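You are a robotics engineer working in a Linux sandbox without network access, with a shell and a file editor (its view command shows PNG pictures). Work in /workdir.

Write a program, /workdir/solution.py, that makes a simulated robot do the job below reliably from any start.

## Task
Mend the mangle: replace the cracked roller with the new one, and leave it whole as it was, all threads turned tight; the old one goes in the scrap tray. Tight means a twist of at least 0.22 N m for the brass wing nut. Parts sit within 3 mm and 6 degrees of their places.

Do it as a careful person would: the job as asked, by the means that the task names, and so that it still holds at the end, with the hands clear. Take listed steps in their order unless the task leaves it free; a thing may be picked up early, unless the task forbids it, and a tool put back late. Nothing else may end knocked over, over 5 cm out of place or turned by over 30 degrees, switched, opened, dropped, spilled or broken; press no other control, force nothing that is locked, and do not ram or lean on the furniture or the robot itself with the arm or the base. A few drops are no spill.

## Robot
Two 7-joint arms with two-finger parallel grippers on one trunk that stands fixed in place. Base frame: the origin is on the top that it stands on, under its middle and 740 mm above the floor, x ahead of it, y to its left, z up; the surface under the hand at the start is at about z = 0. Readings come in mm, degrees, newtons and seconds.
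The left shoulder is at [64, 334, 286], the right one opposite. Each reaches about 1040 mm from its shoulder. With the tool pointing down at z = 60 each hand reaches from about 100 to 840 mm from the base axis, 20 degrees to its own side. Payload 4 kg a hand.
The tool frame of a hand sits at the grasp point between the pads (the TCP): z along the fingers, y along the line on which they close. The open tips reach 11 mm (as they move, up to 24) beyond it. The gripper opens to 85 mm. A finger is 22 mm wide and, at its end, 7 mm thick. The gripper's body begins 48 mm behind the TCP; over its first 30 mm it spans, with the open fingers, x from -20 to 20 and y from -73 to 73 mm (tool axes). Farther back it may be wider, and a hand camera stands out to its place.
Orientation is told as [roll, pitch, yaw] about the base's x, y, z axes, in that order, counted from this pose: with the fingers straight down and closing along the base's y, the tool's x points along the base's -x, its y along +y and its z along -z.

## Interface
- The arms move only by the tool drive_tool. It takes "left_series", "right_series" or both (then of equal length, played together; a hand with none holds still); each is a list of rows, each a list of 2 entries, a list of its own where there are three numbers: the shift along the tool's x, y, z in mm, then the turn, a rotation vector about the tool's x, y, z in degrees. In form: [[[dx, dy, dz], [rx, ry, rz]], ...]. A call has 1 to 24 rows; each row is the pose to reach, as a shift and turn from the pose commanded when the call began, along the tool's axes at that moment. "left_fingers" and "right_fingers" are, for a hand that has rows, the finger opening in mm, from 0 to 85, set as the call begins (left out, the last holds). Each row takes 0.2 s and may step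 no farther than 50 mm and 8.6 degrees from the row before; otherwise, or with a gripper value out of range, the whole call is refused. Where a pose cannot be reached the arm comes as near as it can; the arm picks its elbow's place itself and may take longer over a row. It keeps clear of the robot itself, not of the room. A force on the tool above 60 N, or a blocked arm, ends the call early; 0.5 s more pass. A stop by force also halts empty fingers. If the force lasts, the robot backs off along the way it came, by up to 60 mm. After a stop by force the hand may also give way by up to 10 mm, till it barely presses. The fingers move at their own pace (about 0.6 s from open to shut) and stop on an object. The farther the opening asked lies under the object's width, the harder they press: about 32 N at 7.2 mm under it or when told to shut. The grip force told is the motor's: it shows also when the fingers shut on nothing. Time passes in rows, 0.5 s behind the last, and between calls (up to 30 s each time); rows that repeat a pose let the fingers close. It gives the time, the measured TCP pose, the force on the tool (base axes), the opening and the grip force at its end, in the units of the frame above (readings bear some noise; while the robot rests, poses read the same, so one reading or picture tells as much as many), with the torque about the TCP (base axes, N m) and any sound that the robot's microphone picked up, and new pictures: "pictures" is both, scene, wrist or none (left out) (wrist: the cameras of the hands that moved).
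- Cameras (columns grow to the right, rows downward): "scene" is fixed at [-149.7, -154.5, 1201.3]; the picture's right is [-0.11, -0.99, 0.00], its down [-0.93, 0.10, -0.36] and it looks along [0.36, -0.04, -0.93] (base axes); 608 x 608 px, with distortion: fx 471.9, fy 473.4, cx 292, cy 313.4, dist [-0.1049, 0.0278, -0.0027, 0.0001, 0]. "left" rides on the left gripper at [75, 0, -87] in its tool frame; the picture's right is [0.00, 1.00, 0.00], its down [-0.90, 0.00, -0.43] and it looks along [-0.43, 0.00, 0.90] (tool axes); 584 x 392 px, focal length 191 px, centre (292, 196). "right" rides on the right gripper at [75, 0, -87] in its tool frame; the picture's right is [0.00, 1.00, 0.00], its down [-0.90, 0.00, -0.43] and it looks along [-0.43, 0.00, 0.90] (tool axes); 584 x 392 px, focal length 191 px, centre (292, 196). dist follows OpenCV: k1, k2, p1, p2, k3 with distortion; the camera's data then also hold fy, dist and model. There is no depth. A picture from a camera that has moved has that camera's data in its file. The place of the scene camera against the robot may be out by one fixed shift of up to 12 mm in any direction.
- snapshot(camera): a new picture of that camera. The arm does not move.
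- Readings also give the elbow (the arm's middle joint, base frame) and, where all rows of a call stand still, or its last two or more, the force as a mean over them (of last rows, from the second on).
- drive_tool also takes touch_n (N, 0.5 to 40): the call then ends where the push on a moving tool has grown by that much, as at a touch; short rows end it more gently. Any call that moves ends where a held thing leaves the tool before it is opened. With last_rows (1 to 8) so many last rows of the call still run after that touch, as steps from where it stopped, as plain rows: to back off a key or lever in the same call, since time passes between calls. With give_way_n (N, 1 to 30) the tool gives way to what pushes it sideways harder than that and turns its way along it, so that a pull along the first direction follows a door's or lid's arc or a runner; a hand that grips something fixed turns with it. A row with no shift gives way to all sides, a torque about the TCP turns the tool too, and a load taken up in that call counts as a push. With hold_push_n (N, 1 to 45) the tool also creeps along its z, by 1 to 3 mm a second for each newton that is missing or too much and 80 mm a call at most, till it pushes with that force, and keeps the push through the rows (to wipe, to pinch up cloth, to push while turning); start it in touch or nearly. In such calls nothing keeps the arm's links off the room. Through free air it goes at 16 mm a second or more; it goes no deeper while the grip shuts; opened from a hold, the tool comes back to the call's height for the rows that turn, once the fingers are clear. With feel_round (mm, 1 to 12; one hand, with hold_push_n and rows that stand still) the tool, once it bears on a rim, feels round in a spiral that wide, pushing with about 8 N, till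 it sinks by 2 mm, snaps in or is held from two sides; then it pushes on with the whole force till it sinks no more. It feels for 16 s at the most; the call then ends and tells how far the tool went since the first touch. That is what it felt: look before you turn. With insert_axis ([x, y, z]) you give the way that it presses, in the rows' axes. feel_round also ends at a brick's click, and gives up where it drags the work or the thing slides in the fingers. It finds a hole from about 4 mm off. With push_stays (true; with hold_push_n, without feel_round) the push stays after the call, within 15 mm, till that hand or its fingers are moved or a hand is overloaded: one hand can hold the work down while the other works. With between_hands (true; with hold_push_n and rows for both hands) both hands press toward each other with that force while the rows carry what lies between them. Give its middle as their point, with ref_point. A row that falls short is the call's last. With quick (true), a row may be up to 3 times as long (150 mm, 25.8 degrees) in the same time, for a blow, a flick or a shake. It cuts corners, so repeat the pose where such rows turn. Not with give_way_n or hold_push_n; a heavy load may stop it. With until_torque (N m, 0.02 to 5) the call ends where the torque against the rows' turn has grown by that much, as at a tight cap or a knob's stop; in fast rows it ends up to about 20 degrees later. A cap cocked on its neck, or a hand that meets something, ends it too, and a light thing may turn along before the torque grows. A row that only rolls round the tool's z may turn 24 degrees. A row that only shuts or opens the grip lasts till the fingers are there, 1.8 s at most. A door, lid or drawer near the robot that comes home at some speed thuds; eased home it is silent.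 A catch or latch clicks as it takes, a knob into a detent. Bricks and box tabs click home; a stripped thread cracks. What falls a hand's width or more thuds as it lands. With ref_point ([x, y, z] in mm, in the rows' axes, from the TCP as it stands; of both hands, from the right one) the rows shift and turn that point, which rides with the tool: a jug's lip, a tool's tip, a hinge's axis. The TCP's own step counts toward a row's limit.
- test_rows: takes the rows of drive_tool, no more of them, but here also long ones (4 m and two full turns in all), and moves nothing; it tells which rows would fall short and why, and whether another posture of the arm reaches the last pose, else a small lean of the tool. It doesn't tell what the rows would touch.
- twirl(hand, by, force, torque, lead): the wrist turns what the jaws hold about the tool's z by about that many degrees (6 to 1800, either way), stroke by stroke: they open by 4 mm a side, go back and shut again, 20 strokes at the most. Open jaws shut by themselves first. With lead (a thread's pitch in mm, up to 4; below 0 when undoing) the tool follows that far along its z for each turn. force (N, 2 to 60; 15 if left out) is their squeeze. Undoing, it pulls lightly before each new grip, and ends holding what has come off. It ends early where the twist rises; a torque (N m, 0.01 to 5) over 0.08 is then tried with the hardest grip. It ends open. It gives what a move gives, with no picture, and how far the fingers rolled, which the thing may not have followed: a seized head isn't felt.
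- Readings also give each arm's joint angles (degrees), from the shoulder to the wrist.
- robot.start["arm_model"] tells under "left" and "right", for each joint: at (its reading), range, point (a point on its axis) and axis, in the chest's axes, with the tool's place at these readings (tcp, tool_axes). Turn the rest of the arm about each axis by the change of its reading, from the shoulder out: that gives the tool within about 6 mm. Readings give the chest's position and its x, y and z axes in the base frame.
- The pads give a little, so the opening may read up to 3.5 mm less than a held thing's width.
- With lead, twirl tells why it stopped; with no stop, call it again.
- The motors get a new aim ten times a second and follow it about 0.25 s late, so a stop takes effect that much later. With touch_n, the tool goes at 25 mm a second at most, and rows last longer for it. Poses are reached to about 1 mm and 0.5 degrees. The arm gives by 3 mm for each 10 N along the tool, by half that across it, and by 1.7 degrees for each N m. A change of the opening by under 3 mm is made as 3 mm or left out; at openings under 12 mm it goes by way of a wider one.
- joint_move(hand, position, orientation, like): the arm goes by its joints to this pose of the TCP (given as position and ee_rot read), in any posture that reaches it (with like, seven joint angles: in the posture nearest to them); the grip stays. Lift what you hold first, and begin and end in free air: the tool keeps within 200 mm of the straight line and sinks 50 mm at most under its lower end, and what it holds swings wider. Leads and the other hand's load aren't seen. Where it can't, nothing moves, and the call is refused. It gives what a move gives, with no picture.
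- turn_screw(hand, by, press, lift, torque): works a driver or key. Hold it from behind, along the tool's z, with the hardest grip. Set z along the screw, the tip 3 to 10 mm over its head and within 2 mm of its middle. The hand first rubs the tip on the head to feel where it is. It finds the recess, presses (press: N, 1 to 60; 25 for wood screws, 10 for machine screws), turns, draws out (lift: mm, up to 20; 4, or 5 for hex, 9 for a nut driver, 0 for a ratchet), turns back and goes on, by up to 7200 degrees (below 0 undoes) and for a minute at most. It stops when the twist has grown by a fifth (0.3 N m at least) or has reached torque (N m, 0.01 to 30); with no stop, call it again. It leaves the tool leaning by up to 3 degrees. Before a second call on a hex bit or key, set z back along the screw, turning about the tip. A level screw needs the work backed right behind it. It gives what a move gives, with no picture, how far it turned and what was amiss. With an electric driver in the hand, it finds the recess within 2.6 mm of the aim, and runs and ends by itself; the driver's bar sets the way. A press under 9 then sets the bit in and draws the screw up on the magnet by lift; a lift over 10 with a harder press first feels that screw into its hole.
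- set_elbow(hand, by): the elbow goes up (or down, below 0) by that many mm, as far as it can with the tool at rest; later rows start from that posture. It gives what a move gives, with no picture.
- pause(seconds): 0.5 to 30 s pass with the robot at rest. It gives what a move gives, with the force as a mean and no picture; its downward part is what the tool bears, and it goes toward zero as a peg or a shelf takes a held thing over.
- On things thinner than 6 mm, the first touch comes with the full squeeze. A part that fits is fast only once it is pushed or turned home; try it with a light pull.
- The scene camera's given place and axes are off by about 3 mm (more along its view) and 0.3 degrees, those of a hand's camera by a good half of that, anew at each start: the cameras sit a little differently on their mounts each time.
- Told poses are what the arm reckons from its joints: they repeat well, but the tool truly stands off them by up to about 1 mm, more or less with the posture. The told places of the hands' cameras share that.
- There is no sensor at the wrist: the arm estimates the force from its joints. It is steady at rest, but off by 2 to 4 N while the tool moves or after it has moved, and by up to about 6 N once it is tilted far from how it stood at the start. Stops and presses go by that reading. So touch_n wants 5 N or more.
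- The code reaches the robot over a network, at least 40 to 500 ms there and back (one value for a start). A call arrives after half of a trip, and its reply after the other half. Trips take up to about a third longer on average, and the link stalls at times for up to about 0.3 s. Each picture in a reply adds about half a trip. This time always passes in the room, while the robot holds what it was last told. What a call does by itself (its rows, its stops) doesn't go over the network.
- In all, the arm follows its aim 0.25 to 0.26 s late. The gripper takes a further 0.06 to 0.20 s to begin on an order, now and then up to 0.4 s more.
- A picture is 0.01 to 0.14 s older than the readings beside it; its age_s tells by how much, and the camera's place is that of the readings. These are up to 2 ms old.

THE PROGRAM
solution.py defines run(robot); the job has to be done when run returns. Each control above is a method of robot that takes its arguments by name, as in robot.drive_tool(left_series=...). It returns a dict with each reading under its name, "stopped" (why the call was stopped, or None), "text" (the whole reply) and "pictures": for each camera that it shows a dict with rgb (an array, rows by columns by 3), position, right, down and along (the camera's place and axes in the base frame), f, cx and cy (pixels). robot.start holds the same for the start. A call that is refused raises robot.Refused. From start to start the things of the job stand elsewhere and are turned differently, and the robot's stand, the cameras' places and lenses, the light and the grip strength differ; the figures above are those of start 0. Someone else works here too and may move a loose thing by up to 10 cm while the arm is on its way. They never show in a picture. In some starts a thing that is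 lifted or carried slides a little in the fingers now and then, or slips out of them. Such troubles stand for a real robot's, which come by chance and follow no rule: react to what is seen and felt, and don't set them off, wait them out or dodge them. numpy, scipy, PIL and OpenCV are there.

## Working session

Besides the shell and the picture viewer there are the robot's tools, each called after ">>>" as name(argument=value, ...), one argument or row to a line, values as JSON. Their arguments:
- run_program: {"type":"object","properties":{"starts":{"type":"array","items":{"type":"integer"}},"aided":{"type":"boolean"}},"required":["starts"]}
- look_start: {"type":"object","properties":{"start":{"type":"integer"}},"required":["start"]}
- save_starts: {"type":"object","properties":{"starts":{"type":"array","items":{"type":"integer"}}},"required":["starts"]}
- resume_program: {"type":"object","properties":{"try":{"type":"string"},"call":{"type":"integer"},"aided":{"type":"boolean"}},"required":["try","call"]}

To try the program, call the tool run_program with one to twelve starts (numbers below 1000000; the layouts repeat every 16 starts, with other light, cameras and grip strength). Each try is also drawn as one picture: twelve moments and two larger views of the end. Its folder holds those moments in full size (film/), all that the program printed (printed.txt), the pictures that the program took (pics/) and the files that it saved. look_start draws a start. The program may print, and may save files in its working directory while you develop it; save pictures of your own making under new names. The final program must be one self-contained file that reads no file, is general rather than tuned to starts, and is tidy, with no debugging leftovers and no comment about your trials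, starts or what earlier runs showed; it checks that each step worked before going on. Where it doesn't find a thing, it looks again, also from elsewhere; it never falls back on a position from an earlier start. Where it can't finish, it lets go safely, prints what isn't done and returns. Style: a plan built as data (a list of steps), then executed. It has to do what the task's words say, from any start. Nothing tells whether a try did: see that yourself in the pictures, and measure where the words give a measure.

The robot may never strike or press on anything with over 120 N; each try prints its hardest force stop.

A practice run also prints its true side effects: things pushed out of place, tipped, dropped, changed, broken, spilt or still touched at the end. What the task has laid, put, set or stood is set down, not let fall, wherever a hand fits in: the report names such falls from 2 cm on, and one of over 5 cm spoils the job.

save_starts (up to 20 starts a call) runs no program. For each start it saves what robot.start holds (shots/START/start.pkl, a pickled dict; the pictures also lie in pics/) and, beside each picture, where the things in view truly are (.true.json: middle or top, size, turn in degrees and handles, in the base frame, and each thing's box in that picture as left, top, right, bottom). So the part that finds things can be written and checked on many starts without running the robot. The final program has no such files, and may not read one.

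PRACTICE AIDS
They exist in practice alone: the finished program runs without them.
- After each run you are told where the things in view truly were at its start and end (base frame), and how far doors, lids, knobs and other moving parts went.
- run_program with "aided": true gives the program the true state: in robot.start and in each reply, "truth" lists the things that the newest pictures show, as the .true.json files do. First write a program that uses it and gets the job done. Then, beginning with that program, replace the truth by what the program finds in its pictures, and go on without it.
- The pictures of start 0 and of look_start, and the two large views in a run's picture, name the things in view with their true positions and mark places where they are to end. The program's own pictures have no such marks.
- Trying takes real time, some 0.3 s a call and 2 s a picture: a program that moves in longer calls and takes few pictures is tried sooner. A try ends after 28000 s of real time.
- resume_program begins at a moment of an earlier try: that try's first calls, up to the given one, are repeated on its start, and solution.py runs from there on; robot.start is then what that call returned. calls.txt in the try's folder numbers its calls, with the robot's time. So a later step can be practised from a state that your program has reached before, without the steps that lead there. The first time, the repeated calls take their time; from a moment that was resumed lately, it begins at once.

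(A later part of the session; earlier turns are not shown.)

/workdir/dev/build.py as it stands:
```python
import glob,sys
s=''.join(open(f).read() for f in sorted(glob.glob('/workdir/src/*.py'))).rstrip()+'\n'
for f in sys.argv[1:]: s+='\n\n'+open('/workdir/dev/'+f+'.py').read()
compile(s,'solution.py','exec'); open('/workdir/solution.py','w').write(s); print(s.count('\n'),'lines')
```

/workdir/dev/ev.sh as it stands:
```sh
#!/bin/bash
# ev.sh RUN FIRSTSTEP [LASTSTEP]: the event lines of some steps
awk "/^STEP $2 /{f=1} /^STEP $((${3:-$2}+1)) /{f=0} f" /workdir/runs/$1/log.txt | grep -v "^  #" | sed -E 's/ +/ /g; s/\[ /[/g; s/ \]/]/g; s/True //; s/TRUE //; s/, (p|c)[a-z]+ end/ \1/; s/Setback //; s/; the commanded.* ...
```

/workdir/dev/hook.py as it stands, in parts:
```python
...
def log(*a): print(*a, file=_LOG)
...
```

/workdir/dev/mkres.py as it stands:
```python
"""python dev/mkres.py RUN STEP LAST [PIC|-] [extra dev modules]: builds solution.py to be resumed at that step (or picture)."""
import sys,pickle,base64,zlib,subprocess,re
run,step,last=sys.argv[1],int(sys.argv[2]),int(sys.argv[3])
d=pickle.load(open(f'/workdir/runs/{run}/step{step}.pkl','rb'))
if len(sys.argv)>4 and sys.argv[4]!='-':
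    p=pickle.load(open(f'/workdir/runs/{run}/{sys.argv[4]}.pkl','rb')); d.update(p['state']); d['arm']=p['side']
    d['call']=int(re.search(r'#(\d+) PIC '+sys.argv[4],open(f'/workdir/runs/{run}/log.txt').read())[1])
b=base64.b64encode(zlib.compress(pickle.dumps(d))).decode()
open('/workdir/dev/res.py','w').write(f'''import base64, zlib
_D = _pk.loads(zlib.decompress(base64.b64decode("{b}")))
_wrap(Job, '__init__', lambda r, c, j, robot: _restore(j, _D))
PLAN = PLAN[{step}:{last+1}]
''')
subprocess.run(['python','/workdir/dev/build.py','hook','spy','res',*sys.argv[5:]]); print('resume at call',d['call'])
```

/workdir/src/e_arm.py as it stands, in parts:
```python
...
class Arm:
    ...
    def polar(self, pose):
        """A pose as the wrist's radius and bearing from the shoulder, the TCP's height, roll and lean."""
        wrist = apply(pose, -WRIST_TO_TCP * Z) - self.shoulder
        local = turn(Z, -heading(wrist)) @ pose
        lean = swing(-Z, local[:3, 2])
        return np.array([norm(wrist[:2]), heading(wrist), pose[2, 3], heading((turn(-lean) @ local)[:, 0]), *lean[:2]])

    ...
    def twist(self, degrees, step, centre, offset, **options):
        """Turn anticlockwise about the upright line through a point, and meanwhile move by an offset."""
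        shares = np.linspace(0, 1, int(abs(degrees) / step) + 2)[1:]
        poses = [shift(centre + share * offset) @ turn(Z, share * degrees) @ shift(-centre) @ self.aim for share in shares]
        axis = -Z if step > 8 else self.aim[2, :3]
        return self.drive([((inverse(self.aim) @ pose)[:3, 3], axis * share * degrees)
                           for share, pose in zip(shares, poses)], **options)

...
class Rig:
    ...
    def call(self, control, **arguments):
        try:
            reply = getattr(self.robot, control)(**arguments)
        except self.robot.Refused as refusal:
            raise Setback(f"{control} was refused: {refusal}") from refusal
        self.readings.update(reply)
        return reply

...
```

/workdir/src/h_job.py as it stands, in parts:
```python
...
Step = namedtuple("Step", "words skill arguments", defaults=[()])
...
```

```bash
cd /workdir; python dev/build.py hook spy; (python dev/mock.py 9 0.03 | tail -3) & (python dev/mock.py 11 0.05 | tail -3); wait; grep -h "CRASH" -A12 /tmp/mock9/log.txt /tmp/mock11/log.txt | head -30
```

```text
1818 lines
Trying again with the wing nut, crank end: left the tool
The mangle is mended.
519 calls 1072 s
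Trying again with the pressure bar: left the tool
The mangle is mended.
535 calls 1120 s
```

>>> run_program(
  starts=[16,17,18,19,21,22,23,24,25,26,28,29],
)

```text
start 16: the program ran to its end; ended at 1391 s after 827 calls; force stops 0; side effects: mangle cradle was pushed out of place; picture: runs/018_start16/film.png
truly, at the start (base frame, mm): new roller middle [237.0, -59.0, 23.0], turned -178.0 degrees; pressure bar middle [245.0, -250.0, 186.0], turned -90.0 degrees; bearing block middle [245.0, -119.0, 137.0], turned 90.0 degrees; coil spring middle [245.0, -109.0, 163.0], turned -90.0 degrees; bearing block middle [245.0, -380.0, 137.0], turned -90.0 degrees; brass wing nut middle [245.0, -109.0, 204.0], turned -90.0 degrees; brass wing nut middle [245.0, -391.0, 204.0], turned -90.0 degrees; cracked roller middle [245.0, -250.0, 126.0], turned -90.0 degrees; mangle scrap top [170.0, -610.0, 4.0], turned -90.0 degrees; mangle leaflet middle [476.0, 173.0, 133.0], turned -90.0 degrees; table mangle crank middle [245.0, -282.0, 74.0], turned to 0.0 degrees (shut 0.0, open 360.0)
truly, at the end (base frame, mm): new roller middle [244.0, -249.0, 126.0], turned 90.0 degrees; pressure bar middle [246.0, -249.0, 186.0], turned -90.0 degrees; bearing block middle [245.0, -120.0, 137.0], turned 90.0 degrees; coil spring middle [244.0, -109.0, 163.0], turned -52.0 degrees; bearing block middle [245.0, -381.0, 137.0], turned -90.0 degrees; brass wing nut middle [245.0, -109.0, 204.0], turned -27.0 degrees; brass wing nut middle [245.0, -391.0, 204.0], turned 27.0 degrees; cracked roller middle [170.0, -613.0, 26.0], turned 180.0 degrees; mangle scrap top [170.0, -610.0, 4.0], turned -90.0 degrees
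truly, parts that move: table mangle crank turns from 0 (shut) to 360 (open) degrees: 0 at the start, 0 to 0 on the way, 0 at the end
Trying again with the new roller: stopped in row 7 (right hand): the held thing left the tool; the commanded pose is now the measured one
Trying again with the new roller: stopped in row 12 (right hand): the held thing left the tool; the commanded pose is now the measured one
The mangle is mended.

start 17: the program ran to its end; ended at 1787 s after 956 calls; force stops 0; side effects: none; picture: runs/018_start17/film.png
truly, at the start (base frame, mm): new roller middle [78.0, 104.0, 28.0], turned 7.0 degrees; pressure bar middle [195.0, -200.0, 186.0], turned -90.0 degrees; bearing block middle [195.0, -69.0, 137.0], turned 90.0 degrees; coil spring middle [195.0, -59.0, 163.0], turned -90.0 degrees; bearing block middle [195.0, -331.0, 137.0], turned -90.0 degrees; coil spring middle [195.0, -341.0, 163.0], turned -90.0 degrees; brass wing nut middle [195.0, -59.0, 204.0], turned -90.0 degrees; brass wing nut middle [195.0, -341.0, 204.0], turned -90.0 degrees; cracked roller middle [195.0, -200.0, 126.0], turned -90.0 degrees; mangle scrap top [120.0, -560.0, 4.0], turned -90.0 degrees; mangle leaflet middle [382.0, 183.0, 133.0], turned -93.0 degrees; table mangle crank middle [195.0, -233.0, 74.0], turned to 0.0 degrees (shut 0.0, open 360.0)
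truly, at the end (base frame, mm): new roller middle [194.0, -201.0, 126.0], turned 90.0 degrees; pressure bar middle [195.0, -200.0, 186.0], turned -90.0 degrees; bearing block middle [195.0, -69.0, 137.0], turned 88.0 degrees; coil spring middle [195.0, -58.0, 163.0], turned -123.0 degrees; bearing block middle [195.0, -330.0, 137.0], turned -90.0 degrees; coil spring middle [195.0, -341.0, 163.0], turned -87.0 degrees; brass wing nut middle [195.0, -59.0, 204.0], turned 109.0 degrees; brass wing nut middle [195.0, -341.0, 204.0], turned -89.0 degrees; cracked roller middle [120.0, -559.0, 26.0], turned 0.0 degrees; mangle scrap top [120.0, -560.0, 4.0], turned -90.0 degrees; mangle leaflet middle [382.0, 183.0, 133.0], turned -93.0 degrees; scrap tray middle [120.0, -560.0, 14.0], turned -90.0 degrees
truly, parts that move: table mangle crank turns from 0 (shut) to 360 (open) degrees: 0 at the start, 0 to 0 on the way, 0 at the end
Trying again with the block, plain end: stopped in row 16 (right hand): the held thing left the tool; the commanded pose is now the measured one
Trying again with the cracked roller: stopped in row 9 (right hand): the held thing left the tool; the commanded pose is now the measured one
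Trying again with the new roller: it cannot be set down from this grip
Trying again with the wing nut, crank end: the arm fell short of its aim
The mangle is mended.

start 18: the program ran to its end; ended at 1333 s after 773 calls; force stops 0; side effects: none; picture: runs/018_start18/film.png
truly, at the start (base frame, mm): new roller middle [81.0, 142.0, 23.0], turned -153.0 degrees; pressure bar middle [245.0, 150.0, 186.0], turned -90.0 degrees; bearing block middle [245.0, 281.0, 137.0], turned 90.0 degrees; coil spring middle [245.0, 291.0, 163.0], turned -90.0 degrees; bearing block middle [245.0, 19.0, 137.0], turned -90.0 degrees; coil spring middle [245.0, 9.0, 163.0], turned -90.0 degrees; brass wing nut middle [245.0, 291.0, 204.0], turned -90.0 degrees; brass wing nut middle [245.0, 9.0, 204.0], turned -90.0 degrees; cracked roller middle [245.0, 150.0, 126.0], turned -90.0 degrees; table mangle crank middle [245.0, 117.0, 74.0], turned to 0.0 degrees (shut 0.0, open 360.0); mangle leaflet middle [492.0, 529.0, 133.0], turned -88.0 degrees; scrubbing brush middle [540.0, -270.0, 21.0], turned -75.0 degrees
truly, at the end (base frame, mm): new roller middle [245.0, 149.0, 126.0], turned -90.0 degrees; pressure bar middle [244.0, 150.0, 186.0], turned -90.0 degrees; bearing block middle [245.0, 280.0, 137.0], turned 91.0 degrees; coil spring middle [245.0, 292.0, 163.0], turned -88.0 degrees; bearing block middle [245.0, 19.0, 137.0], turned -90.0 degrees; coil spring middle [246.0, 9.0, 163.0], turned -83.0 degrees; brass wing nut middle [245.0, 291.0, 204.0], turned -100.0 degrees; brass wing nut middle [245.0, 9.0, 204.0], turned -62.0 degrees; cracked roller middle [169.0, -213.0, 26.0], turned 0.0 degrees; mangle scrap top [170.0, -210.0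, 4.0], turned -90.0 degrees
truly, parts that move: table mangle crank turns from 0 (shut) to 360 (open) degrees: 0 at the start, 0 to 0 on the way, 0 at the end
The mangle is mended.

start 19: the program ran to its end; ended at 1441 s after 817 calls; force stops 0; side effects: none; picture: runs/018_start19/film.png
truly, at the start (base frame, mm): new roller middle [184.0, -48.0, 28.0], turned -1.0 degrees; pressure bar middle [245.0, -300.0, 186.0], turned -90.0 degrees; bearing block middle [245.0, -169.0, 137.0], turned 90.0 degrees; coil spring middle [245.0, -159.0, 163.0], turned -90.0 degrees; bearing block middle [245.0, -431.0, 137.0], turned -90.0 degrees; coil spring middle [245.0, -441.0, 163.0], turned -90.0 degrees; brass wing nut middle [245.0, -159.0, 204.0], turned -90.0 degrees; brass wing nut middle [245.0, -441.0, 204.0], turned -90.0 degrees; cracked roller middle [245.0, -300.0, 126.0], turned -90.0 degrees; mangle scrap top [170.0, -660.0, 4.0], turned -90.0 degrees; mangle leaflet middle [449.0, 70.0, 133.0], turned -84.0 degrees; table mangle crank middle [245.0, -333.0, 74.0], turned to 0.0 degrees (shut 0.0, open 360.0)
truly, at the end (base frame, mm): new roller middle [244.0, -301.0, 126.0], turned 90.0 degrees; pressure bar middle [246.0, -300.0, 186.0], turned -90.0 degrees; bearing block middle [245.0, -170.0, 137.0], turned 90.0 degrees; coil spring middle [246.0, -158.0, 163.0], turned -160.0 degrees; bearing block middle [245.0, -431.0, 137.0], turned -90.0 degrees; coil spring middle [244.0, -442.0, 163.0], turned -114.0 degrees; brass wing nut middle [245.0, -159.0, 204.0], turned -40.0 degrees; brass wing nut middle [245.0, -441.0, 204.0], turned 9.0 degrees; cracked roller middle [170.0, -659.0, 26.0], turned 180.0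 degrees; mangle scrap top [170.0, -660.0, 4.0], turned -90.0 degrees; table mangle crank middle [245.0, -333.0, 74.0], turned to 0.0 degrees (shut 0.0, open 360.0)
truly, parts that move: table mangle crank turns from 0 (shut) to 360 (open) degrees: 0 at the start, 0 to 0 on the way, 0 at the end
Trying again with the block, crank end: the fingers shut to 0 mm, not 32 mm
The mangle is mended.

start 21: the program ran to its end; ended at 1465 s after 806 calls; force stops 0; side effects: none; picture: runs/018_start21/film.png
truly, at the start (base frame, mm): new roller middle [206.0, -15.0, 28.0], turned -30.0 degrees; pressure bar middle [195.0, -300.0, 186.0], turned -90.0 degrees; bearing block middle [195.0, -169.0, 137.0], turned 90.0 degrees; coil spring middle [195.0, -159.0, 163.0], turned -90.0 degrees; bearing block middle [195.0, -430.0, 137.0], turned -90.0 degrees; coil spring middle [195.0, -441.0, 163.0], turned -90.0 degrees; brass wing nut middle [195.0, -159.0, 204.0], turned -90.0 degrees; brass wing nut middle [195.0, -441.0, 204.0], turned -90.0 degrees; cracked roller middle [195.0, -300.0, 126.0], turned -90.0 degrees; mangle scrap top [120.0, -660.0, 4.0], turned -90.0 degrees; mangle leaflet middle [439.0, 70.0, 133.0], turned -89.0 degrees; table mangle crank middle [195.0, -332.0, 74.0], turned to 0.0 degrees (shut 0.0, open 360.0); roller rest middle [226.0, 19.0, 6.0], turned -120.0 degrees
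truly, at the end (base frame, mm): new roller middle [195.0, -301.0, 126.0], turned -90.0 degrees; pressure bar middle [195.0, -299.0, 186.0], turned -90.0 degrees; bearing block middle [196.0, -170.0, 137.0], turned 90.0 degrees; coil spring middle [195.0, -159.0, 163.0], turned -27.0 degrees; bearing block middle [195.0, -431.0, 137.0], turned -90.0 degrees; coil spring middle [195.0, -442.0, 163.0], turned 57.0 degrees; brass wing nut middle [195.0, -159.0, 204.0], turned -31.0 degrees; brass wing nut middle [195.0, -441.0, 204.0], turned 2.0 degrees; cracked roller middle [121.0, -659.0, 26.0], turned -180.0 degrees; mangle scrap top [120.0, -660.0, 4.0], turned -90.0 degrees; table mangle crank middle [195.0, -332.0, 74.0], turned to 0.0 degrees (shut 0.0, open 360.0)
truly, parts that move: table mangle crank turns from 0 (shut) to 360 (open) degrees: 0 at the start, 0 to 0 on the way, 0 at the end
The mangle is mended.

start 22: the program ran to its end; ended at 1700 s after 758 calls; force stops 0; side effects: none; picture: runs/018_start22/film.png
truly, at the start (base frame, mm): new roller middle [226.0, -55.0, 23.0], turned 178.0 degrees; pressure bar middle [245.0, -250.0, 186.0], turned -90.0 degrees; bearing block middle [245.0, -119.0, 137.0], turned 90.0 degrees; coil spring middle [245.0, -109.0, 163.0], turned -90.0 degrees; bearing block middle [245.0, -381.0, 137.0], turned -90.0 degrees; coil spring middle [245.0, -391.0, 163.0], turned -90.0 degrees; brass wing nut middle [245.0, -109.0, 204.0], turned -90.0 degrees; brass wing nut middle [245.0, -391.0, 204.0], turned -90.0 degrees; cracked roller middle [245.0, -250.0, 126.0], turned -90.0 degrees; mangle scrap top [170.0, -610.0, 4.0], turned -90.0 degrees; mangle leaflet middle [438.0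, 220.0, 133.0], turned -90.0 degrees; table mangle crank middle [245.0, -283.0, 74.0], turned to 0.0 degrees (shut 0.0, open 360.0)
truly, at the end (base frame, mm): new roller middle [246.0, -250.0, 126.0], turned 90.0 degrees; pressure bar middle [245.0, -250.0, 186.0], turned -90.0 degrees; bearing block middle [245.0, -120.0, 137.0], turned 90.0 degrees; coil spring middle [245.0, -109.0, 163.0], turned -88.0 degrees; bearing block middle [245.0, -381.0, 137.0], turned -90.0 degrees; coil spring middle [245.0, -390.0, 163.0], turned -122.0 degrees; brass wing nut middle [245.0, -109.0, 204.0], turned -35.0 degrees; brass wing nut middle [245.0, -391.0, 204.0], turned 31.0 degrees; cracked roller middle [170.0, -612.0, 26.0], turned 180.0 degrees; mangle scrap top [170.0, -610.0, 4.0], turned -90.0 degrees; mangle leaflet middle [438.0, 220.0, 133.0], turned -90.0 degrees
truly, parts that move: table mangle crank turns from 0 (shut) to 360 (open) degrees: 0 at the start, 0 to 0 on the way, 0 at the end
The mangle is mended.

start 23: the program ran to its end; ended at 1370 s after 770 calls; force stops 0; side effects: none; picture: runs/018_start23/film.png
truly, at the start (base frame, mm): new roller middle [93.0, 110.0, 28.0], turned 4.0 degrees; pressure bar middle [195.0, -200.0, 186.0], turned -90.0 degrees; bearing block middle [195.0, -69.0, 137.0], turned 90.0 degrees; coil spring middle [195.0, -59.0, 163.0], turned -90.0 degrees; bearing block middle [195.0, -330.0, 137.0], turned -90.0 degrees; coil spring middle [195.0, -341.0, 163.0], turned -90.0 degrees; brass wing nut middle [195.0, -59.0, 204.0], turned -90.0 degrees; brass wing nut middle [195.0, -341.0, 204.0], turned -90.0 degrees; cracked roller middle [195.0, -200.0, 126.0], turned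 -90.0 degrees; mangle scrap top [120.0, -560.0, 4.0], turned -90.0 degrees; scrubbing brush middle [490.0, -620.0, 21.0], turned -75.0 degrees; table mangle crank middle [195.0, -232.0, 74.0], turned to 0.0 degrees (shut 0.0, open 360.0)
truly, at the end (base frame, mm): new roller middle [194.0, -200.0, 126.0], turned 90.0 degrees; pressure bar middle [195.0, -200.0, 186.0], turned -90.0 degrees; bearing block middle [194.0, -70.0, 137.0], turned 88.0 degrees; bearing block middle [196.0, -331.0, 137.0], turned -90.0 degrees; coil spring middle [196.0, -341.0, 163.0], turned 67.0 degrees; brass wing nut middle [195.0, -59.0, 204.0], turned -53.0 degrees; brass wing nut middle [195.0, -341.0, 204.0], turned -82.0 degrees; cracked roller middle [123.0, -563.0, 26.0], turned 180.0 degrees; mangle scrap top [121.0, -560.0, 4.0], turned -90.0 degrees; mangle leaflet middle [360.0, 242.0, 133.0], turned -87.0 degrees; scrap tray middle [121.0, -560.0, 14.0], turned -90.0 degrees
truly, parts that move: table mangle crank turns from 0 (shut) to 360 (open) degrees: 0 at the start, 0 to 0 on the way, 0 at the end
The mangle is mended.

start 24: the program ran to its end; ended at 1545 s after 821 calls; force stops 0; side effects: none; picture: runs/018_start24/film.png
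truly, at the start (base frame, mm): new roller middle [209.0, -36.0, 23.0], turned -173.0 degrees; pressure bar middle [195.0, -250.0, 186.0], turned -90.0 degrees; bearing block middle [195.0, -119.0, 137.0], turned 90.0 degrees; coil spring middle [195.0, -109.0, 163.0], turned -90.0 degrees; bearing block middle [195.0, -381.0, 137.0], turned -90.0 degrees; coil spring middle [195.0, -391.0, 163.0], turned -90.0 degrees; brass wing nut middle [195.0, -109.0, 204.0], turned -90.0 degrees; brass wing nut middle [195.0, -391.0, 204.0], turned -90.0 degrees; cracked roller middle [195.0, -250.0, 126.0], turned -90.0 degrees; mangle scrap top [120.0, -610.0, 4.0], turned -90.0 degrees; mangle leaflet middle [415.0, 220.0, 133.0], turned -89.0 degrees; table mangle crank middle [195.0, -283.0, 74.0], turned to 0.0 degrees (shut 0.0, open 360.0)
truly, at the end (base frame, mm): new roller middle [195.0, -250.0, 126.0], turned 90.0 degrees; pressure bar middle [196.0, -250.0, 186.0], turned -90.0 degrees; bearing block middle [195.0, -120.0, 137.0], turned 90.0 degrees; coil spring middle [195.0, -109.0, 163.0], turned -86.0 degrees; bearing block middle [195.0, -380.0, 137.0], turned -90.0 degrees; coil spring middle [196.0, -391.0, 163.0], turned -113.0 degrees; brass wing nut middle [195.0, -109.0, 204.0], turned -73.0 degrees; brass wing nut middle [195.0, -391.0, 204.0], turned -105.0 degrees; cracked roller middle [120.0, -608.0, 26.0], turned 180.0 degrees; mangle scrap top [121.0, -610.0, 4.0], turned -90.0 degrees; mangle leaflet middle [415.0, 220.0, 133.0], turned -89.0 degrees; table mangle crank middle [195.0, -283.0, 74.0], turned to 0.0 degrees (shut 0.0, open 360.0)
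truly, parts that move: table mangle crank turns from 0 (shut) to 360 (open) degrees: 0 at the start, 0 to 0 on the way, 0 at the end
Trying again with the pressure bar: stopped in row 5 (right hand): the held thing left the tool; the commanded pose is now the measured one
Trying again with the wing nut, crank end: stopped in row 7 (right hand): the held thing left the tool; the commanded pose is now the measured one
The mangle is mended.

start 25: the program ran to its end; ended at 2605 s after 1292 calls; force stops 0; side effects: none; picture: runs/018_start25/film.png
truly, at the start (base frame, mm): new roller middle [203.0, -2.0, 23.0], turned 180.0 degrees; pressure bar middle [195.0, -200.0, 186.0], turned -90.0 degrees; bearing block middle [195.0, -69.0, 137.0], turned 90.0 degrees; bearing block middle [195.0, -331.0, 137.0], turned -90.0 degrees; brass wing nut middle [195.0, -59.0, 204.0], turned -90.0 degrees; brass wing nut middle [195.0, -341.0, 204.0], turned -90.0 degrees; cracked roller middle [195.0, -200.0, 126.0], turned -90.0 degrees; mangle scrap top [120.0, -560.0, 4.0], turned -90.0 degrees; mangle leaflet middle [449.0, 200.0, 133.0], turned -90.0 degrees; table mangle crank middle [195.0, -233.0, 74.0], turned to 0.0 degrees (shut 0.0, open 360.0)
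truly, at the end (base frame, mm): new roller middle [194.0, -202.0, 126.0], turned -90.0 degrees; pressure bar middle [195.0, -201.0, 186.0], turned -90.0 degrees; bearing block middle [195.0, -70.0, 137.0], turned 90.0 degrees; bearing block middle [194.0, -331.0, 137.0], turned -90.0 degrees; brass wing nut middle [371.0, -131.0, 11.0], turned -30.0 degrees; brass wing nut middle [195.0, -341.0, 204.0], turned -86.0 degrees; cracked roller middle [122.0, -562.0, 26.0], turned 180.0 degrees; mangle scrap top [120.0, -560.0, 4.0], turned -90.0 degrees; scrap tray middle [120.0, -560.0, 14.0], turned -90.0 degrees
truly, parts that move: table mangle crank turns from 0 (shut) to 360 (open) degrees: 0 at the start, 0 to 0 on the way, 0 at the end
Trying again with the block, crank end: stopped in row 9 (right hand): the held thing left the tool; the commanded pose is now the measured one
Trying again with the wing nut, crank end: the arm fell short of its aim
Trying again with the wing nut, crank end: the arm fell short of its aim
Trying again with the wing nut, crank end: the arm fell short of its aim
Trying again with the wing nut, crank end: the arm fell short of its aim
Trying again with the wing nut, crank end: the arm fell short of its aim
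Trying again with the wing nut, crank end: the arm fell short of its aim
Trying again with the wing nut, crank end: the arm fell short of its aim
Stopped: the wing nut, crank end could not be brought to its place. Not done: refit the wing nut, crank end; refit the wing nut, plain end; see that the cracked roller is still in the scrap tray; take the hands clear

start 26: the program ran to its end; ended at 1284 s after 763 calls; force stops 0; side effects: none; picture: runs/018_start26/film.png
truly, at the start (base frame, mm): new roller middle [220.0, 73.0, 28.0], turned -28.0 degrees; pressure bar middle [245.0, -250.0, 186.0], turned -90.0 degrees; bearing block middle [245.0, -119.0, 137.0], turned 90.0 degrees; bearing block middle [245.0, -381.0, 137.0], turned -90.0 degrees; brass wing nut middle [245.0, -109.0, 204.0], turned -90.0 degrees; brass wing nut middle [245.0, -391.0, 204.0], turned -90.0 degrees; cracked roller middle [245.0, -250.0, 126.0], turned -90.0 degrees; mangle scrap top [170.0, -610.0, 4.0], turned -90.0 degrees; table mangle crank middle [245.0, -283.0, 74.0], turned to 0.0 degrees (shut 0.0, open 360.0)
truly, at the end (base frame, mm): new roller middle [245.0, -250.0, 126.0], turned -90.0 degrees; pressure bar middle [245.0, -249.0, 186.0], turned -90.0 degrees; bearing block middle [245.0, -120.0, 137.0], turned 90.0 degrees; bearing block middle [246.0, -381.0, 137.0], turned -90.0 degrees; brass wing nut middle [245.0, -109.0, 204.0], turned -25.0 degrees; brass wing nut middle [245.0, -391.0, 204.0], turned -106.0 degrees; cracked roller middle [170.0, -612.0, 26.0], turned 180.0 degrees; mangle scrap top [170.0, -610.0, 4.0], turned -90.0 degrees
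truly, parts that move: table mangle crank turns from 0 (shut) to 360 (open) degrees: 0 at the start, 0 to 0 on the way, 0 at the end
Trying again with the pressure bar: stopped in row 12 (right hand): the force on the tool changed by as much as was asked; the commanded pose now lies on the row's line, as far along as the tool got
The mangle is mended.

start 28: the program ran to its end; ended at 1380 s after 788 calls; force stops 0; side effects: none; picture: runs/018_start28/film.png
truly, at the start (base frame, mm): new roller middle [196.0, -19.0, 28.0], turned -33.0 degrees; pressure bar middle [245.0, -300.0, 186.0], turned -90.0 degrees; bearing block middle [245.0, -169.0, 137.0], turned 90.0 degrees; coil spring middle [245.0, -159.0, 163.0], turned -90.0 degrees; bearing block middle [245.0, -430.0, 137.0], turned -90.0 degrees; coil spring middle [245.0, -441.0, 163.0], turned -90.0 degrees; brass wing nut middle [245.0, -159.0, 204.0], turned -90.0 degrees; brass wing nut middle [245.0, -441.0, 204.0], turned -90.0 degrees; cracked roller middle [245.0, -300.0, 126.0], turned -90.0 degrees; mangle scrap top [170.0, -660.0, 4.0], turned -90.0 degrees; mangle leaflet middle [481.0, 17.0, 133.0], turned -86.0 degrees; table mangle crank middle [245.0, -332.0, 74.0], turned to 0.0 degrees (shut 0.0, open 360.0); roller rest middle [218.0, 13.0, 6.0], turned -123.0 degrees
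truly, at the end (base frame, mm): new roller middle [244.0, -301.0, 126.0], turned 90.0 degrees; pressure bar middle [245.0, -300.0, 186.0], turned -90.0 degrees; bearing block middle [245.0, -169.0, 137.0], turned 90.0 degrees; coil spring middle [245.0, -158.0, 163.0], turned -87.0 degrees; bearing block middle [245.0, -431.0, 137.0], turned -89.0 degrees; coil spring middle [244.0, -442.0, 163.0], turned 153.0 degrees; brass wing nut middle [245.0, -159.0, 204.0], turned -14.0 degrees; brass wing nut middle [245.0, -441.0, 204.0], turned 8.0 degrees; cracked roller middle [171.0, -659.0, 26.0], turned -180.0 degrees; mangle scrap top [170.0, -660.0, 4.0], turned -90.0 degrees; table mangle crank middle [245.0, -332.0, 74.0], turned to 0.0 degrees (shut 0.0, open 360.0)
truly, parts that move: table mangle crank turns from 0 (shut) to 360 (open) degrees: 0 at the start, 0 to 0 on the way, 0 at the end
The mangle is mended.

start 29: the program ran to its end; ended at 1435 s after 770 calls; force stops 0; side effects: none; picture: runs/018_start29/film.png
truly, at the start (base frame, mm): new roller middle [183.0, 66.0, 28.0], turned 31.0 degrees; pressure bar middle [245.0, -250.0, 186.0], turned -90.0 degrees; bearing block middle [245.0, -119.0, 137.0], turned 90.0 degrees; coil spring middle [245.0, -109.0, 163.0], turned -90.0 degrees; bearing block middle [245.0, -380.0, 137.0], turned -90.0 degrees; coil spring middle [245.0, -391.0, 163.0], turned -90.0 degrees; brass wing nut middle [245.0, -109.0, 204.0], turned -90.0 degrees; brass wing nut middle [245.0, -391.0, 204.0], turned -90.0 degrees; cracked roller middle [245.0, -250.0, 126.0], turned -90.0 degrees; mangle leaflet middle [453.0, 148.0, 133.0], turned -88.0 degrees; table mangle crank middle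 [245.0, -282.0, 74.0], turned to 0.0 degrees (shut 0.0, open 360.0); scrubbing brush middle [540.0, -670.0, 21.0], turned -75.0 degrees
truly, at the end (base frame, mm): new roller middle [244.0, -249.0, 126.0], turned 90.0 degrees; pressure bar middle [246.0, -250.0, 186.0], turned -90.0 degrees; bearing block middle [245.0, -120.0, 137.0], turned 90.0 degrees; coil spring middle [245.0, -110.0, 163.0], turned -92.0 degrees; bearing block middle [245.0, -381.0, 137.0], turned -89.0 degrees; coil spring middle [245.0, -391.0, 163.0], turned -152.0 degrees; brass wing nut middle [245.0, -109.0, 204.0], turned 93.0 degrees; brass wing nut middle [245.0, -391.0, 204.0], turned 31.0 degrees; cracked roller middle [171.0, -612.0, 26.0], turned 180.0 degrees; mangle scrap top [171.0, -610.0, 4.0], turned -90.0 degrees
truly, parts that move: table mangle crank turns from 0 (shut) to 360 (open) degrees: 0 at the start, 0 to 0 on the way, 0 at the end
The mangle is mended.
```

```bash
cd /workdir; dev/ev.sh 018_start16 12; dev/ev.sh 018_start25 18 | head -12; grep -B5 -m1 "fell short" runs/018_start25/log.txt | sed -E 's/drive //' | cut -c1-250; grep -B3 -m1 "fell short" runs/018_start17/log.txt | sed -E 's/drive //' | cut -c1-250
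```

```text
STEP 12 fit the new roller #404 t660.0 cpu50
ID new roller q0.53 max0.53 n4 [237.9 -59.8 22.5] yaw 2.1 tilt 0.0 
TAKE new roller right w45 [193.9 -59. 33.6] polar [341.2 76.9 33.6 106.3 -12.8 8.8] #412
PUT new roller Seat #424
!! put: stopped in row 7 (right hand): the held thing left the tool
ID new roller False q0.02 max0.03 n4 [237.8 -59.8 22.5] yaw 2.1 tilt 0.0 
ID new roller q0.61 max0.61 n1 [193.8 149.6 27.6] yaw 52.7 tilt 0.0 
TAKE new roller right w45 [188.9 143.2 39.1] polar [490.4 74.8 39.1 157.9 0. -0.] #463
!! take: stopped in row 12 (right hand): the held thing left the tool
ID new roller q0.63 max0.63 n1 [204.8 137.3 28.5] yaw 52.0 tilt 0.0 
TAKE new roller left w45 [199.9 131. 40.] polar [243.2 -54.9 40. -73.1 0. -0.] #480
PUT new roller Seat #485
HOLD q0.44 slid0.46 d[-0. -0.6 2.5] r[0. -0. 0.3] 
LOWER new roller high 2.9 off [-0.7 0.7]
ID new roller q0.5 max0.5 n4 [243.7 -249.6 125.5] yaw 89.9 tilt 0.0 
STEP 18 refit the wing nut c #592 t1141.5 cpu78
ID wing nut c q0.65 max0.65 n6 [329.5 -451.1 -0.3] yaw -119.9 tilt 1.1 
TAKE wing nut c right w15 [329.7 -451.2 26.6] polar [297.1 -24.4 26.6 61.9 0.2 0.3] #598
PUT wing nut c Seat #603
HOLD q0.5 slid0.51 d[0.6 -0.2 -0.4] r[-0. 0. 0.1] 
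STUDS [-0.5 0.4]
LOWER wing nut c high 0.7 off [0.1 -0.7]
!! put: Stuck the arm fell short of its aim
ID wing nut c q0.53 max0.53 n22 [195.1 -341.5 196.1] yaw -71.9 tilt 0.0 
TAKE wing nut c right w15 [195.1 -341.5 222.5] polar [135.4 -4.8 222.5 90.4 0. -0.] #655
OFF [195. -341. 201.6] strokes 10
PUT wing nut c Seat #702
  #645 r fingers<grip_again<on n1 t1256.6 p[194.3,-341.2,222.2] r[-0.2,0.0,85.5] F[0.7,-1.0,0.4] Tz0.12 w52.1 g0.0 q[-124,-56,-34,137,-28,94,7] ez515 
  #646 r twist<grip_again<on n8 t1259.8 p[194.4,-340.8,222.6] r[0.1,-0.4,-113.4] F[0.2,0.9,0.3] Tz0.13 w52.1 g0.0 q[-66,-27,-34,137,-16,66,108] ez658 
  #647 r grip_again<on<put n1 t1261.3 p[194.6,-341.3,222.7] r[0.1,0.0,-107.8] F[-1.8,0.3,0.2] Tz0.07 w52.1 g0.1 q[-56,-24,-30,137,-13,65,107] ez667 
  #648 r fingers<withdraw<put n1 t1262.5 p[194.5,-341.3,222.6] r[0.0,0.1,-107.8] F[-1.7,0.1,0.2] Tz0.07 w56.1 g0.1 q[-56,-24,-30,137,-13,65,107] ez668 
  #649 r rise<withdraw<put n1 t1263.6 p[194.3,-341.2,232.9] r[0.1,0.1,-107.8] F[0.3,0.0,0.0] Tz0.04 w56.1 g0.0 q[-56,-25,-28,136,-13,67,107] ez665 
!! put: Stuck the arm fell short of its aim
  #721 r grip_again<on<put n1 t1329.0 p[194.9,-340.8,220.2] r[-0.1,0.1,-109.5] F[-0.6,-0.2,1.7] Tz0.05 w51.9 g0.1 q[-62,-26,-33,138,-15,65,109] ez664 
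  #722 r fingers<withdraw<put n1 t1330.1 p[194.8,-340.7,220.0] r[-0.1,0.1,-109.5] F[-0.5,-0.1,1.5] Tz0.05 w56.0 g0.1 q[-62,-26,-33,138,-15,65,109] ez664 
  #723 r rise<withdraw<put n1 t1331.1 p[195.2,-340.9,230.6] r[0.0,0.1,-109.5] F[-0.3,-1.2,-1.0] Tz-0.07 w56.0 g0.0 q[-62,-26,-31,136,-15,68,109] ez661 
!! put: Stuck the arm fell short of its aim
```

```bash
cd /workdir && awk '/#612 /{f=1} /#647 /{f=0} f' runs/018_start25/log.txt | grep twist | sed -E 's/drive r twist<//; s/ F\[.* q\[/ q[/' | cut -c1-200; awk '/#424 /{f=1} /#430 /{f=0} f' runs/018_start16/log.txt | sed -E 's/drive //' | cut -c1-220
```

```text
  #613 grip_again<on n8 t1186.8 p[194.5,-341.9,227.1] r[0.5,-1.3,-97.6] q[-46,-24,-26,137,-10,64,109] ez670 
  #616 stroke<on n9 t1192.3 p[194.7,-341.0,226.4] r[-0.1,-0.1,85.3] q[-115,-51,-36,137,-28,89,-4] ez546 
  #618 grip_again<on n8 t1197.3 p[194.4,-341.5,226.8] r[0.1,-0.1,-94.2] q[-56,-25,-29,137,-13,66,120] ez666 
  #620 stroke<on n10 t1201.6 p[194.8,-340.3,226.6] r[0.0,-0.1,85.2] q[-126,-58,-33,137,-27,96,9] ez507 
  #622 grip_again<on n8 t1205.8 p[195.1,-341.0,225.8] r[0.2,0.0,-94.5] q[-56,-25,-29,137,-13,65,120] ez667 
  #624 stroke<on n9 t1210.2 p[194.6,-341.0,225.6] r[0.0,0.0,85.2] q[-125,-58,-33,137,-28,96,9] ez508 
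  #626 grip_again<on n8 t1214.8 p[194.9,-341.2,225.3] r[0.2,-0.2,-94.6] q[-55,-25,-29,137,-13,65,119] ez667 
  #628 stroke<on n9 t1219.3 p[194.7,-340.9,224.6] r[0.0,0.0,85.3] q[-125,-57,-33,137,-28,95,8] ez510 
  #630 grip_again<on n8 t1223.8 p[194.8,-341.3,225.1] r[0.2,0.1,-94.1] q[-56,-25,-30,137,-13,65,121] ez667 
  #632 stroke<on n10 t1228.3 p[194.7,-340.8,224.6] r[0.0,0.0,85.3] q[-126,-58,-33,137,-28,96,9] ez506 
  #634 grip_again<on n8 t1232.9 p[194.9,-341.3,224.2] r[0.2,0.0,-94.7] q[-56,-25,-29,137,-13,65,120] ez667 
  #636 stroke<on n10 t1237.2 p[194.8,-340.5,223.8] r[0.0,0.0,85.0] q[-125,-58,-33,137,-28,95,8] ez507 
  #638 grip_again<on n8 t1241.7 p[194.9,-340.6,223.5] r[0.1,-0.4,-94.6] q[-55,-25,-30,137,-13,65,119] ez667 
  #640 stroke<on n9 t1246.3 p[194.9,-341.0,222.9] r[0.0,0.0,85.9] q[-124,-57,-34,137,-28,94,8] ez511 
  #642 grip_again<on n8 t1250.8 p[195.4,-340.8,222.6] r[-0.2,0.1,-93.7] q[-54,-24,-29,137,-12,64,119] ez670 
  #644 stroke<on n10 t1255.2 p[194.6,-340.4,222.2] r[-0.1,0.0,84.9] q[-124,-57,-34,137,-28,94,7] ez513 
  #646 grip_again<on n8 t1259.8 p[194.4,-340.8,222.6] r[0.1,-0.4,-113.4] q[-66,-27,-34,137,-16,66,108] ez658 
  #424 r take<bring<skill n2 t701.4 p[193.8,-58.8,158.0] r[-12.0,-9.8,4.2] F[-0.9,2.7,-4.8] Tz-0.26 w44.8 g39.8 q[127,30,70,121,-17,53,136] ez646 
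PUT new roller Seat #424
  #425 r cross<travel<hover n7 t703.8 p[193.7,-59.1,254.1] r[-12.0,-9.8,4.2] F[-0.5,2.2,0.4] Tz-0.45 w0.0 g29.2 q[139,21,82,111,-7,70,130] ez675 heard: thud | stopped in row 7 (right hand): the held thing left the tool; 
!! put: Setback stopped in row 7 (right hand): the held thing left the tool; the commanded pose is now the measured one
  #426 r fingers<withdraw<let_go n1 t705.2 p[193.9,-59.0,254.1] r[-12.1,-9.8,4.2] F[-0.8,2.3,0.4] Tz-0.37 w65.2 g0.1 q[139,22,82,111,-7,70,130] ez675 
  #427 r rise<withdraw<let_go n3 t706.3 p[193.3,-59.0,263.8] r[-12.0,-9.8,4.2] F[-1.4,0.6,0.7] Tz-0.26 w65.2 g0.1 q[140,20,83,110,-6,71,129] ez678 
  #428 test right cross<travel<park every row is in reach
  #429 r cross<travel<park n22 t711.5 p[265.8,-436.5,388.9] r[1.6,-4.7,-167.3] F[-1.9,2.3,2.2] Tz0.05 w65.2 g0.1 q[82,22,135,101,-10,95,67] ez675 
```

View /workdir/runs/018_start16/film.png

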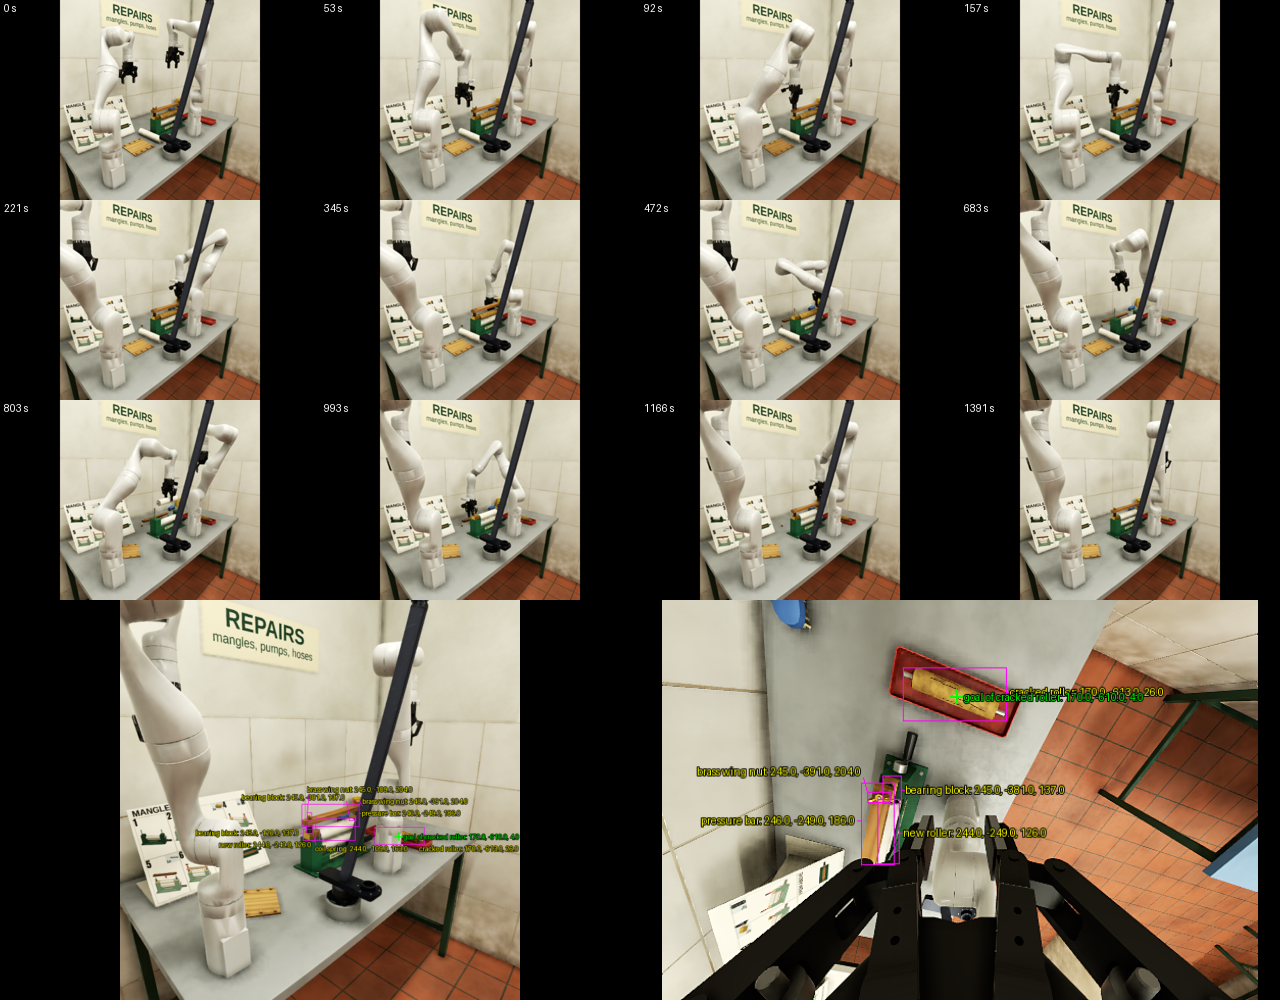

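```bash
cd /workdir && cat > dev/x2.py <<'E'
def _x(j):
    arm = j.rig.arms[1]; T0 = arm.aim
    def test(deg, out=0, up=0):
        d = arm.aim[:3, :3].T @ np.array([out, 0, up])
        rows = [[(d * min(1, 2 * s)).tolist(), [0, 0, -deg * s]] for s in np.linspace(0, 1, 10)[1:]]
        log('TEST', deg, out, up, arm.opening); j.rig.call('test_rows', right_series=rows)
    for a in ((180,), (210,), (180, 2), (180, 4), (180, 0, 20), (-25,)): test(*a)
    arm.twist(180, 23, arm.aim[:3, 3], 0 * X)
    j.rig.call('set_elbow', hand='right', by=200); arm.aim = arm.pose
    arm.twist(90 - arm.polar(arm.aim)[3], 23, arm.aim[:3, 3], 0 * X)
    for i in range(3):
        arm.twist(-180, 23, arm.aim[:3, 3], (T0 - arm.aim)[:3, 3]); arm.twist(180, 23, arm.aim[:3, 3], (T0 - arm.aim)[:3, 3])
    arm.twist(-180, 23, arm.aim[:3, 3], (T0 - arm.aim)[:3, 3])
    j.rig.call('set_elbow', hand='right', by=200); test(180); test(180, -3); test(180, -6); test(180, -10)
    arm.twist(180, 23, arm.aim[:3, 3], (T0 - arm.aim)[:3, 3])
    for i in range(2):
        arm.twist(-180, 23, arm.aim[:3, 3], (T0 - arm.aim)[:3, 3]); arm.twist(180, 23, arm.aim[:3, 3], (T0 - arm.aim)[:3, 3])
PLAN = [Step('x', _x)]
E
python dev/mkres.py 018_start25 18 18 - x2; for r in 17 23 25 21 24; do echo $r; grep "twist<.*\(off\|on\) .*p\[19.\..,-[34]" runs/018_start$r/log.txt | sed -E 's/.*twist<([a-z_<]+) .* r\[[^,]*,[^,]*,([^]]*)\].* q(\[[^]]*\]).*/\1 \2 \3/' | awk 'NR==20||NR==21||NR==44||NR==45' | tr '\n' ' '; echo; done
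```

```text
1844 lines
resume at call 592
17
grip_again<off 85.7 [-69,-28,-35,137,-17,68,-50] stroke<off -94.0 [28,-23,21,138,9,64,73] stroke<on 85.3 [-125,-57,-34,137,-28,94,8] grip_again<on -94.7 [-56,-24,-30,137,-13,64,120] 
23
grip_again<off 85.0 [-70,-29,-35,137,-17,68,-50] stroke<off -94.9 [-7,-20,-1,137,0,62,91] stroke<on 85.0 [-121,-55,-35,137,-28,92,4] grip_again<on -94.9 [-54,-24,-29,138,-13,64,118] 
25
grip_again<off 85.2 [-65,-27,-34,136,-16,68,-54] stroke<off -94.6 [32,-24,22,138,10,64,70] stroke<off -94.6 [-39,-21,-21,138,-8,63,109] grip_again<off 85.4 [-124,-57,-34,137,-28,94,7] 
21
grip_again<off 50.8 [-46,-13,-5,134,-1,60,-88] stroke<off -129.0 [56,-41,50,135,31,77,30] stroke<on 50.9 [-24,-14,12,135,3,58,-95] grip_again<on -128.6 [64,-48,49,135,34,82,20] 
24
grip_again<off 65.4 [-53,-19,-18,136,-7,62,-76] stroke<off -113.9 [55,-35,42,137,24,72,40] stroke<on 65.5 [-150,22,-139,136,16,62,-114] grip_again<on -114.2 [-84,58,-137,136,36,92,-2] 
```

>>> resume_program(
  try="018_start25",
  call=645,
)

```text
start 25: the program ran to its end; ended at 1311 s after 26 calls; force stops 0; side effects: none; picture: runs/019_start25/film.png
truly, at the start (base frame, mm): new roller middle [203.0, -2.0, 23.0], turned 180.0 degrees; pressure bar middle [195.0, -200.0, 186.0], turned -90.0 degrees; bearing block middle [195.0, -69.0, 137.0], turned 90.0 degrees; bearing block middle [195.0, -331.0, 137.0], turned -90.0 degrees; brass wing nut middle [195.0, -59.0, 204.0], turned -90.0 degrees; brass wing nut middle [195.0, -341.0, 204.0], turned -90.0 degrees; cracked roller middle [195.0, -200.0, 126.0], turned -90.0 degrees; mangle scrap top [120.0, -560.0, 4.0], turned -90.0 degrees; mangle leaflet middle [449.0, 200.0, 133.0], turned -90.0 degrees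; table mangle crank middle [195.0, -233.0, 74.0], turned to 0.0 degrees (shut 0.0, open 360.0)
truly, at the end (base frame, mm): new roller middle [194.0, -202.0, 126.0], turned -90.0 degrees; pressure bar middle [195.0, -201.0, 186.0], turned -90.0 degrees; bearing block middle [195.0, -70.0, 137.0], turned 90.0 degrees; bearing block middle [194.0, -331.0, 137.0], turned -90.0 degrees; brass wing nut middle [371.0, -131.0, 11.0], turned -30.0 degrees; brass wing nut middle [195.0, -341.0, 206.0], turned 108.0 degrees; cracked roller middle [122.0, -562.0, 26.0], turned 180.0 degrees; table mangle crank middle [195.0, -233.0, 74.0], turned to 0.0 degrees (shut 0.0, open 360.0); scrap tray middle [120.0, -560.0, 14.0], turned -90.0 degrees
truly, parts that move: table mangle crank turns from 0 (shut) to 360 (open) degrees: 0 at the start, 0 to 0 on the way, 0 at the end
The mangle is mended.
```

```bash
cd /workdir && sed -E 's/drive r twist<//; s/ F\[.* q\[/ q[/; s/_x<skill<<module>//; s/_x<skill//; s/ +#[0-9]+ //' runs/019_start25/log.txt | cut -c1-230
```

```text
TEST 180 0 0 52.1
test right test<_x<<module> right hand would fall short: row 9 (row 9: the arm would meet the robot's body; short by 0.0 mm and 19.0 degrees; another posture of the arm reaches the last pose)
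TEST 210 0 0 52.1
test right test<_x<<module> right hand would fall short: row 7 (row 7: the arm would meet the robot's body; short by 0.0 mm and 3.0 degrees; another posture of the arm reaches the last pose)
TEST 180 2 0 52.1
test right test<_x<<module> every row is in reach
TEST 180 4 0 52.1
test right test<_x<<module> every row is in reach
TEST 180 0 20 52.1
test right test<_x<<module> every row is in reach
TEST -25 0 0 52.1
test right test<_x<<module> every row is in reach
_x<<module> n8 t1261.8 p[194.1,-341.1,222.1] r[0.2,-0.4,-113.2] q[-64,-27,-34,137,-15,66,107] ez660 
set_e r _x<<module><_run_code n0 t1263.6 p[194.3,-341.0,222.0] r[0.1,-0.4,-113.3] q[-41,-22,-23,138,-9,63,91] ez676 
_x<<module> n1 t1264.9 p[194.1,-341.3,222.3] r[0.2,-0.1,-93.8] q[-28,-20,-14,138,-6,62,104] ez679 
_x<<module> n8 t1269.4 p[194.4,-341.2,221.8] r[0.0,0.1,99.9] q[-71,-29,-36,137,-18,68,-34] ez653 
_x<<module> n8 t1272.8 p[194.2,-341.4,222.4] r[0.1,-0.1,-79.5] q[3,-20,6,138,2,62,101] ez681 
_x<<module> n8 t1276.3 p[194.8,-341.2,221.8] r[0.0,0.3,99.9] q[-72,-29,-36,137,-18,68,-34] ez652 
_x<<module> n8 t1279.7 p[194.4,-340.9,222.5] r[0.2,0.0,-79.6] q[2,-20,5,138,2,61,102] ez681 
_x<<module> n8 t1283.1 p[194.3,-341.6,222.4] r[0.1,0.3,99.9] q[-68,-28,-35,137,-17,67,-37] ez656 
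_x<<module> n8 t1286.5 p[194.7,-341.3,221.7] r[0.2,-0.2,-79.7] q[10,-20,9,139,4,61,98] ez681 
_x<<module> n8 t1290.0 p[194.4,-341.6,222.3] r[0.0,0.2,100.2] q[-69,-28,-35,137,-17,67,-36] ez655 
set_e r _x<<module><_run_code n0 t1292.6 p[194.4,-341.7,222.1] r[0.0,0.3,100.2] q[-24,-20,-12,138,-4,62,-65] ez681 
TEST 180 0 0 52.1
test right test<_x<<module> every row is in reach
TEST 180 -3 0 52.1
test right test<_x<<module> every row is in reach
TEST 180 -6 0 52.1
test right test<_x<<module> every row is in reach
TEST 180 -10 0 52.1
test right test<_x<<module> every row is in reach
_x<<module> n8 t1297.4 p[193.7,-341.1,221.9] r[0.1,-0.2,-79.5] q[34,-24,24,139,11,63,84] ez673 
_x<<module> n8 t1300.7 p[194.6,-341.3,222.8] r[0.2,0.3,100.1] q[-64,-26,-34,137,-15,66,-40] ez661 
_x<<module> n8 t1304.1 p[194.5,-341.0,222.0] r[0.2,0.0,-79.4] q[14,-21,12,139,5,62,96] ez680 
_x<<module> n8 t1307.5 p[194.3,-341.0,221.7] r[-0.1,0.2,99.9] q[-70,-29,-35,138,-17,67,-35] ez653 
_x<<module> n8 t1311.0 p[194.2,-341.6,222.3] r[0.0,-0.4,-79.6] q[6,-20,7,138,3,62,100] ez681 
```

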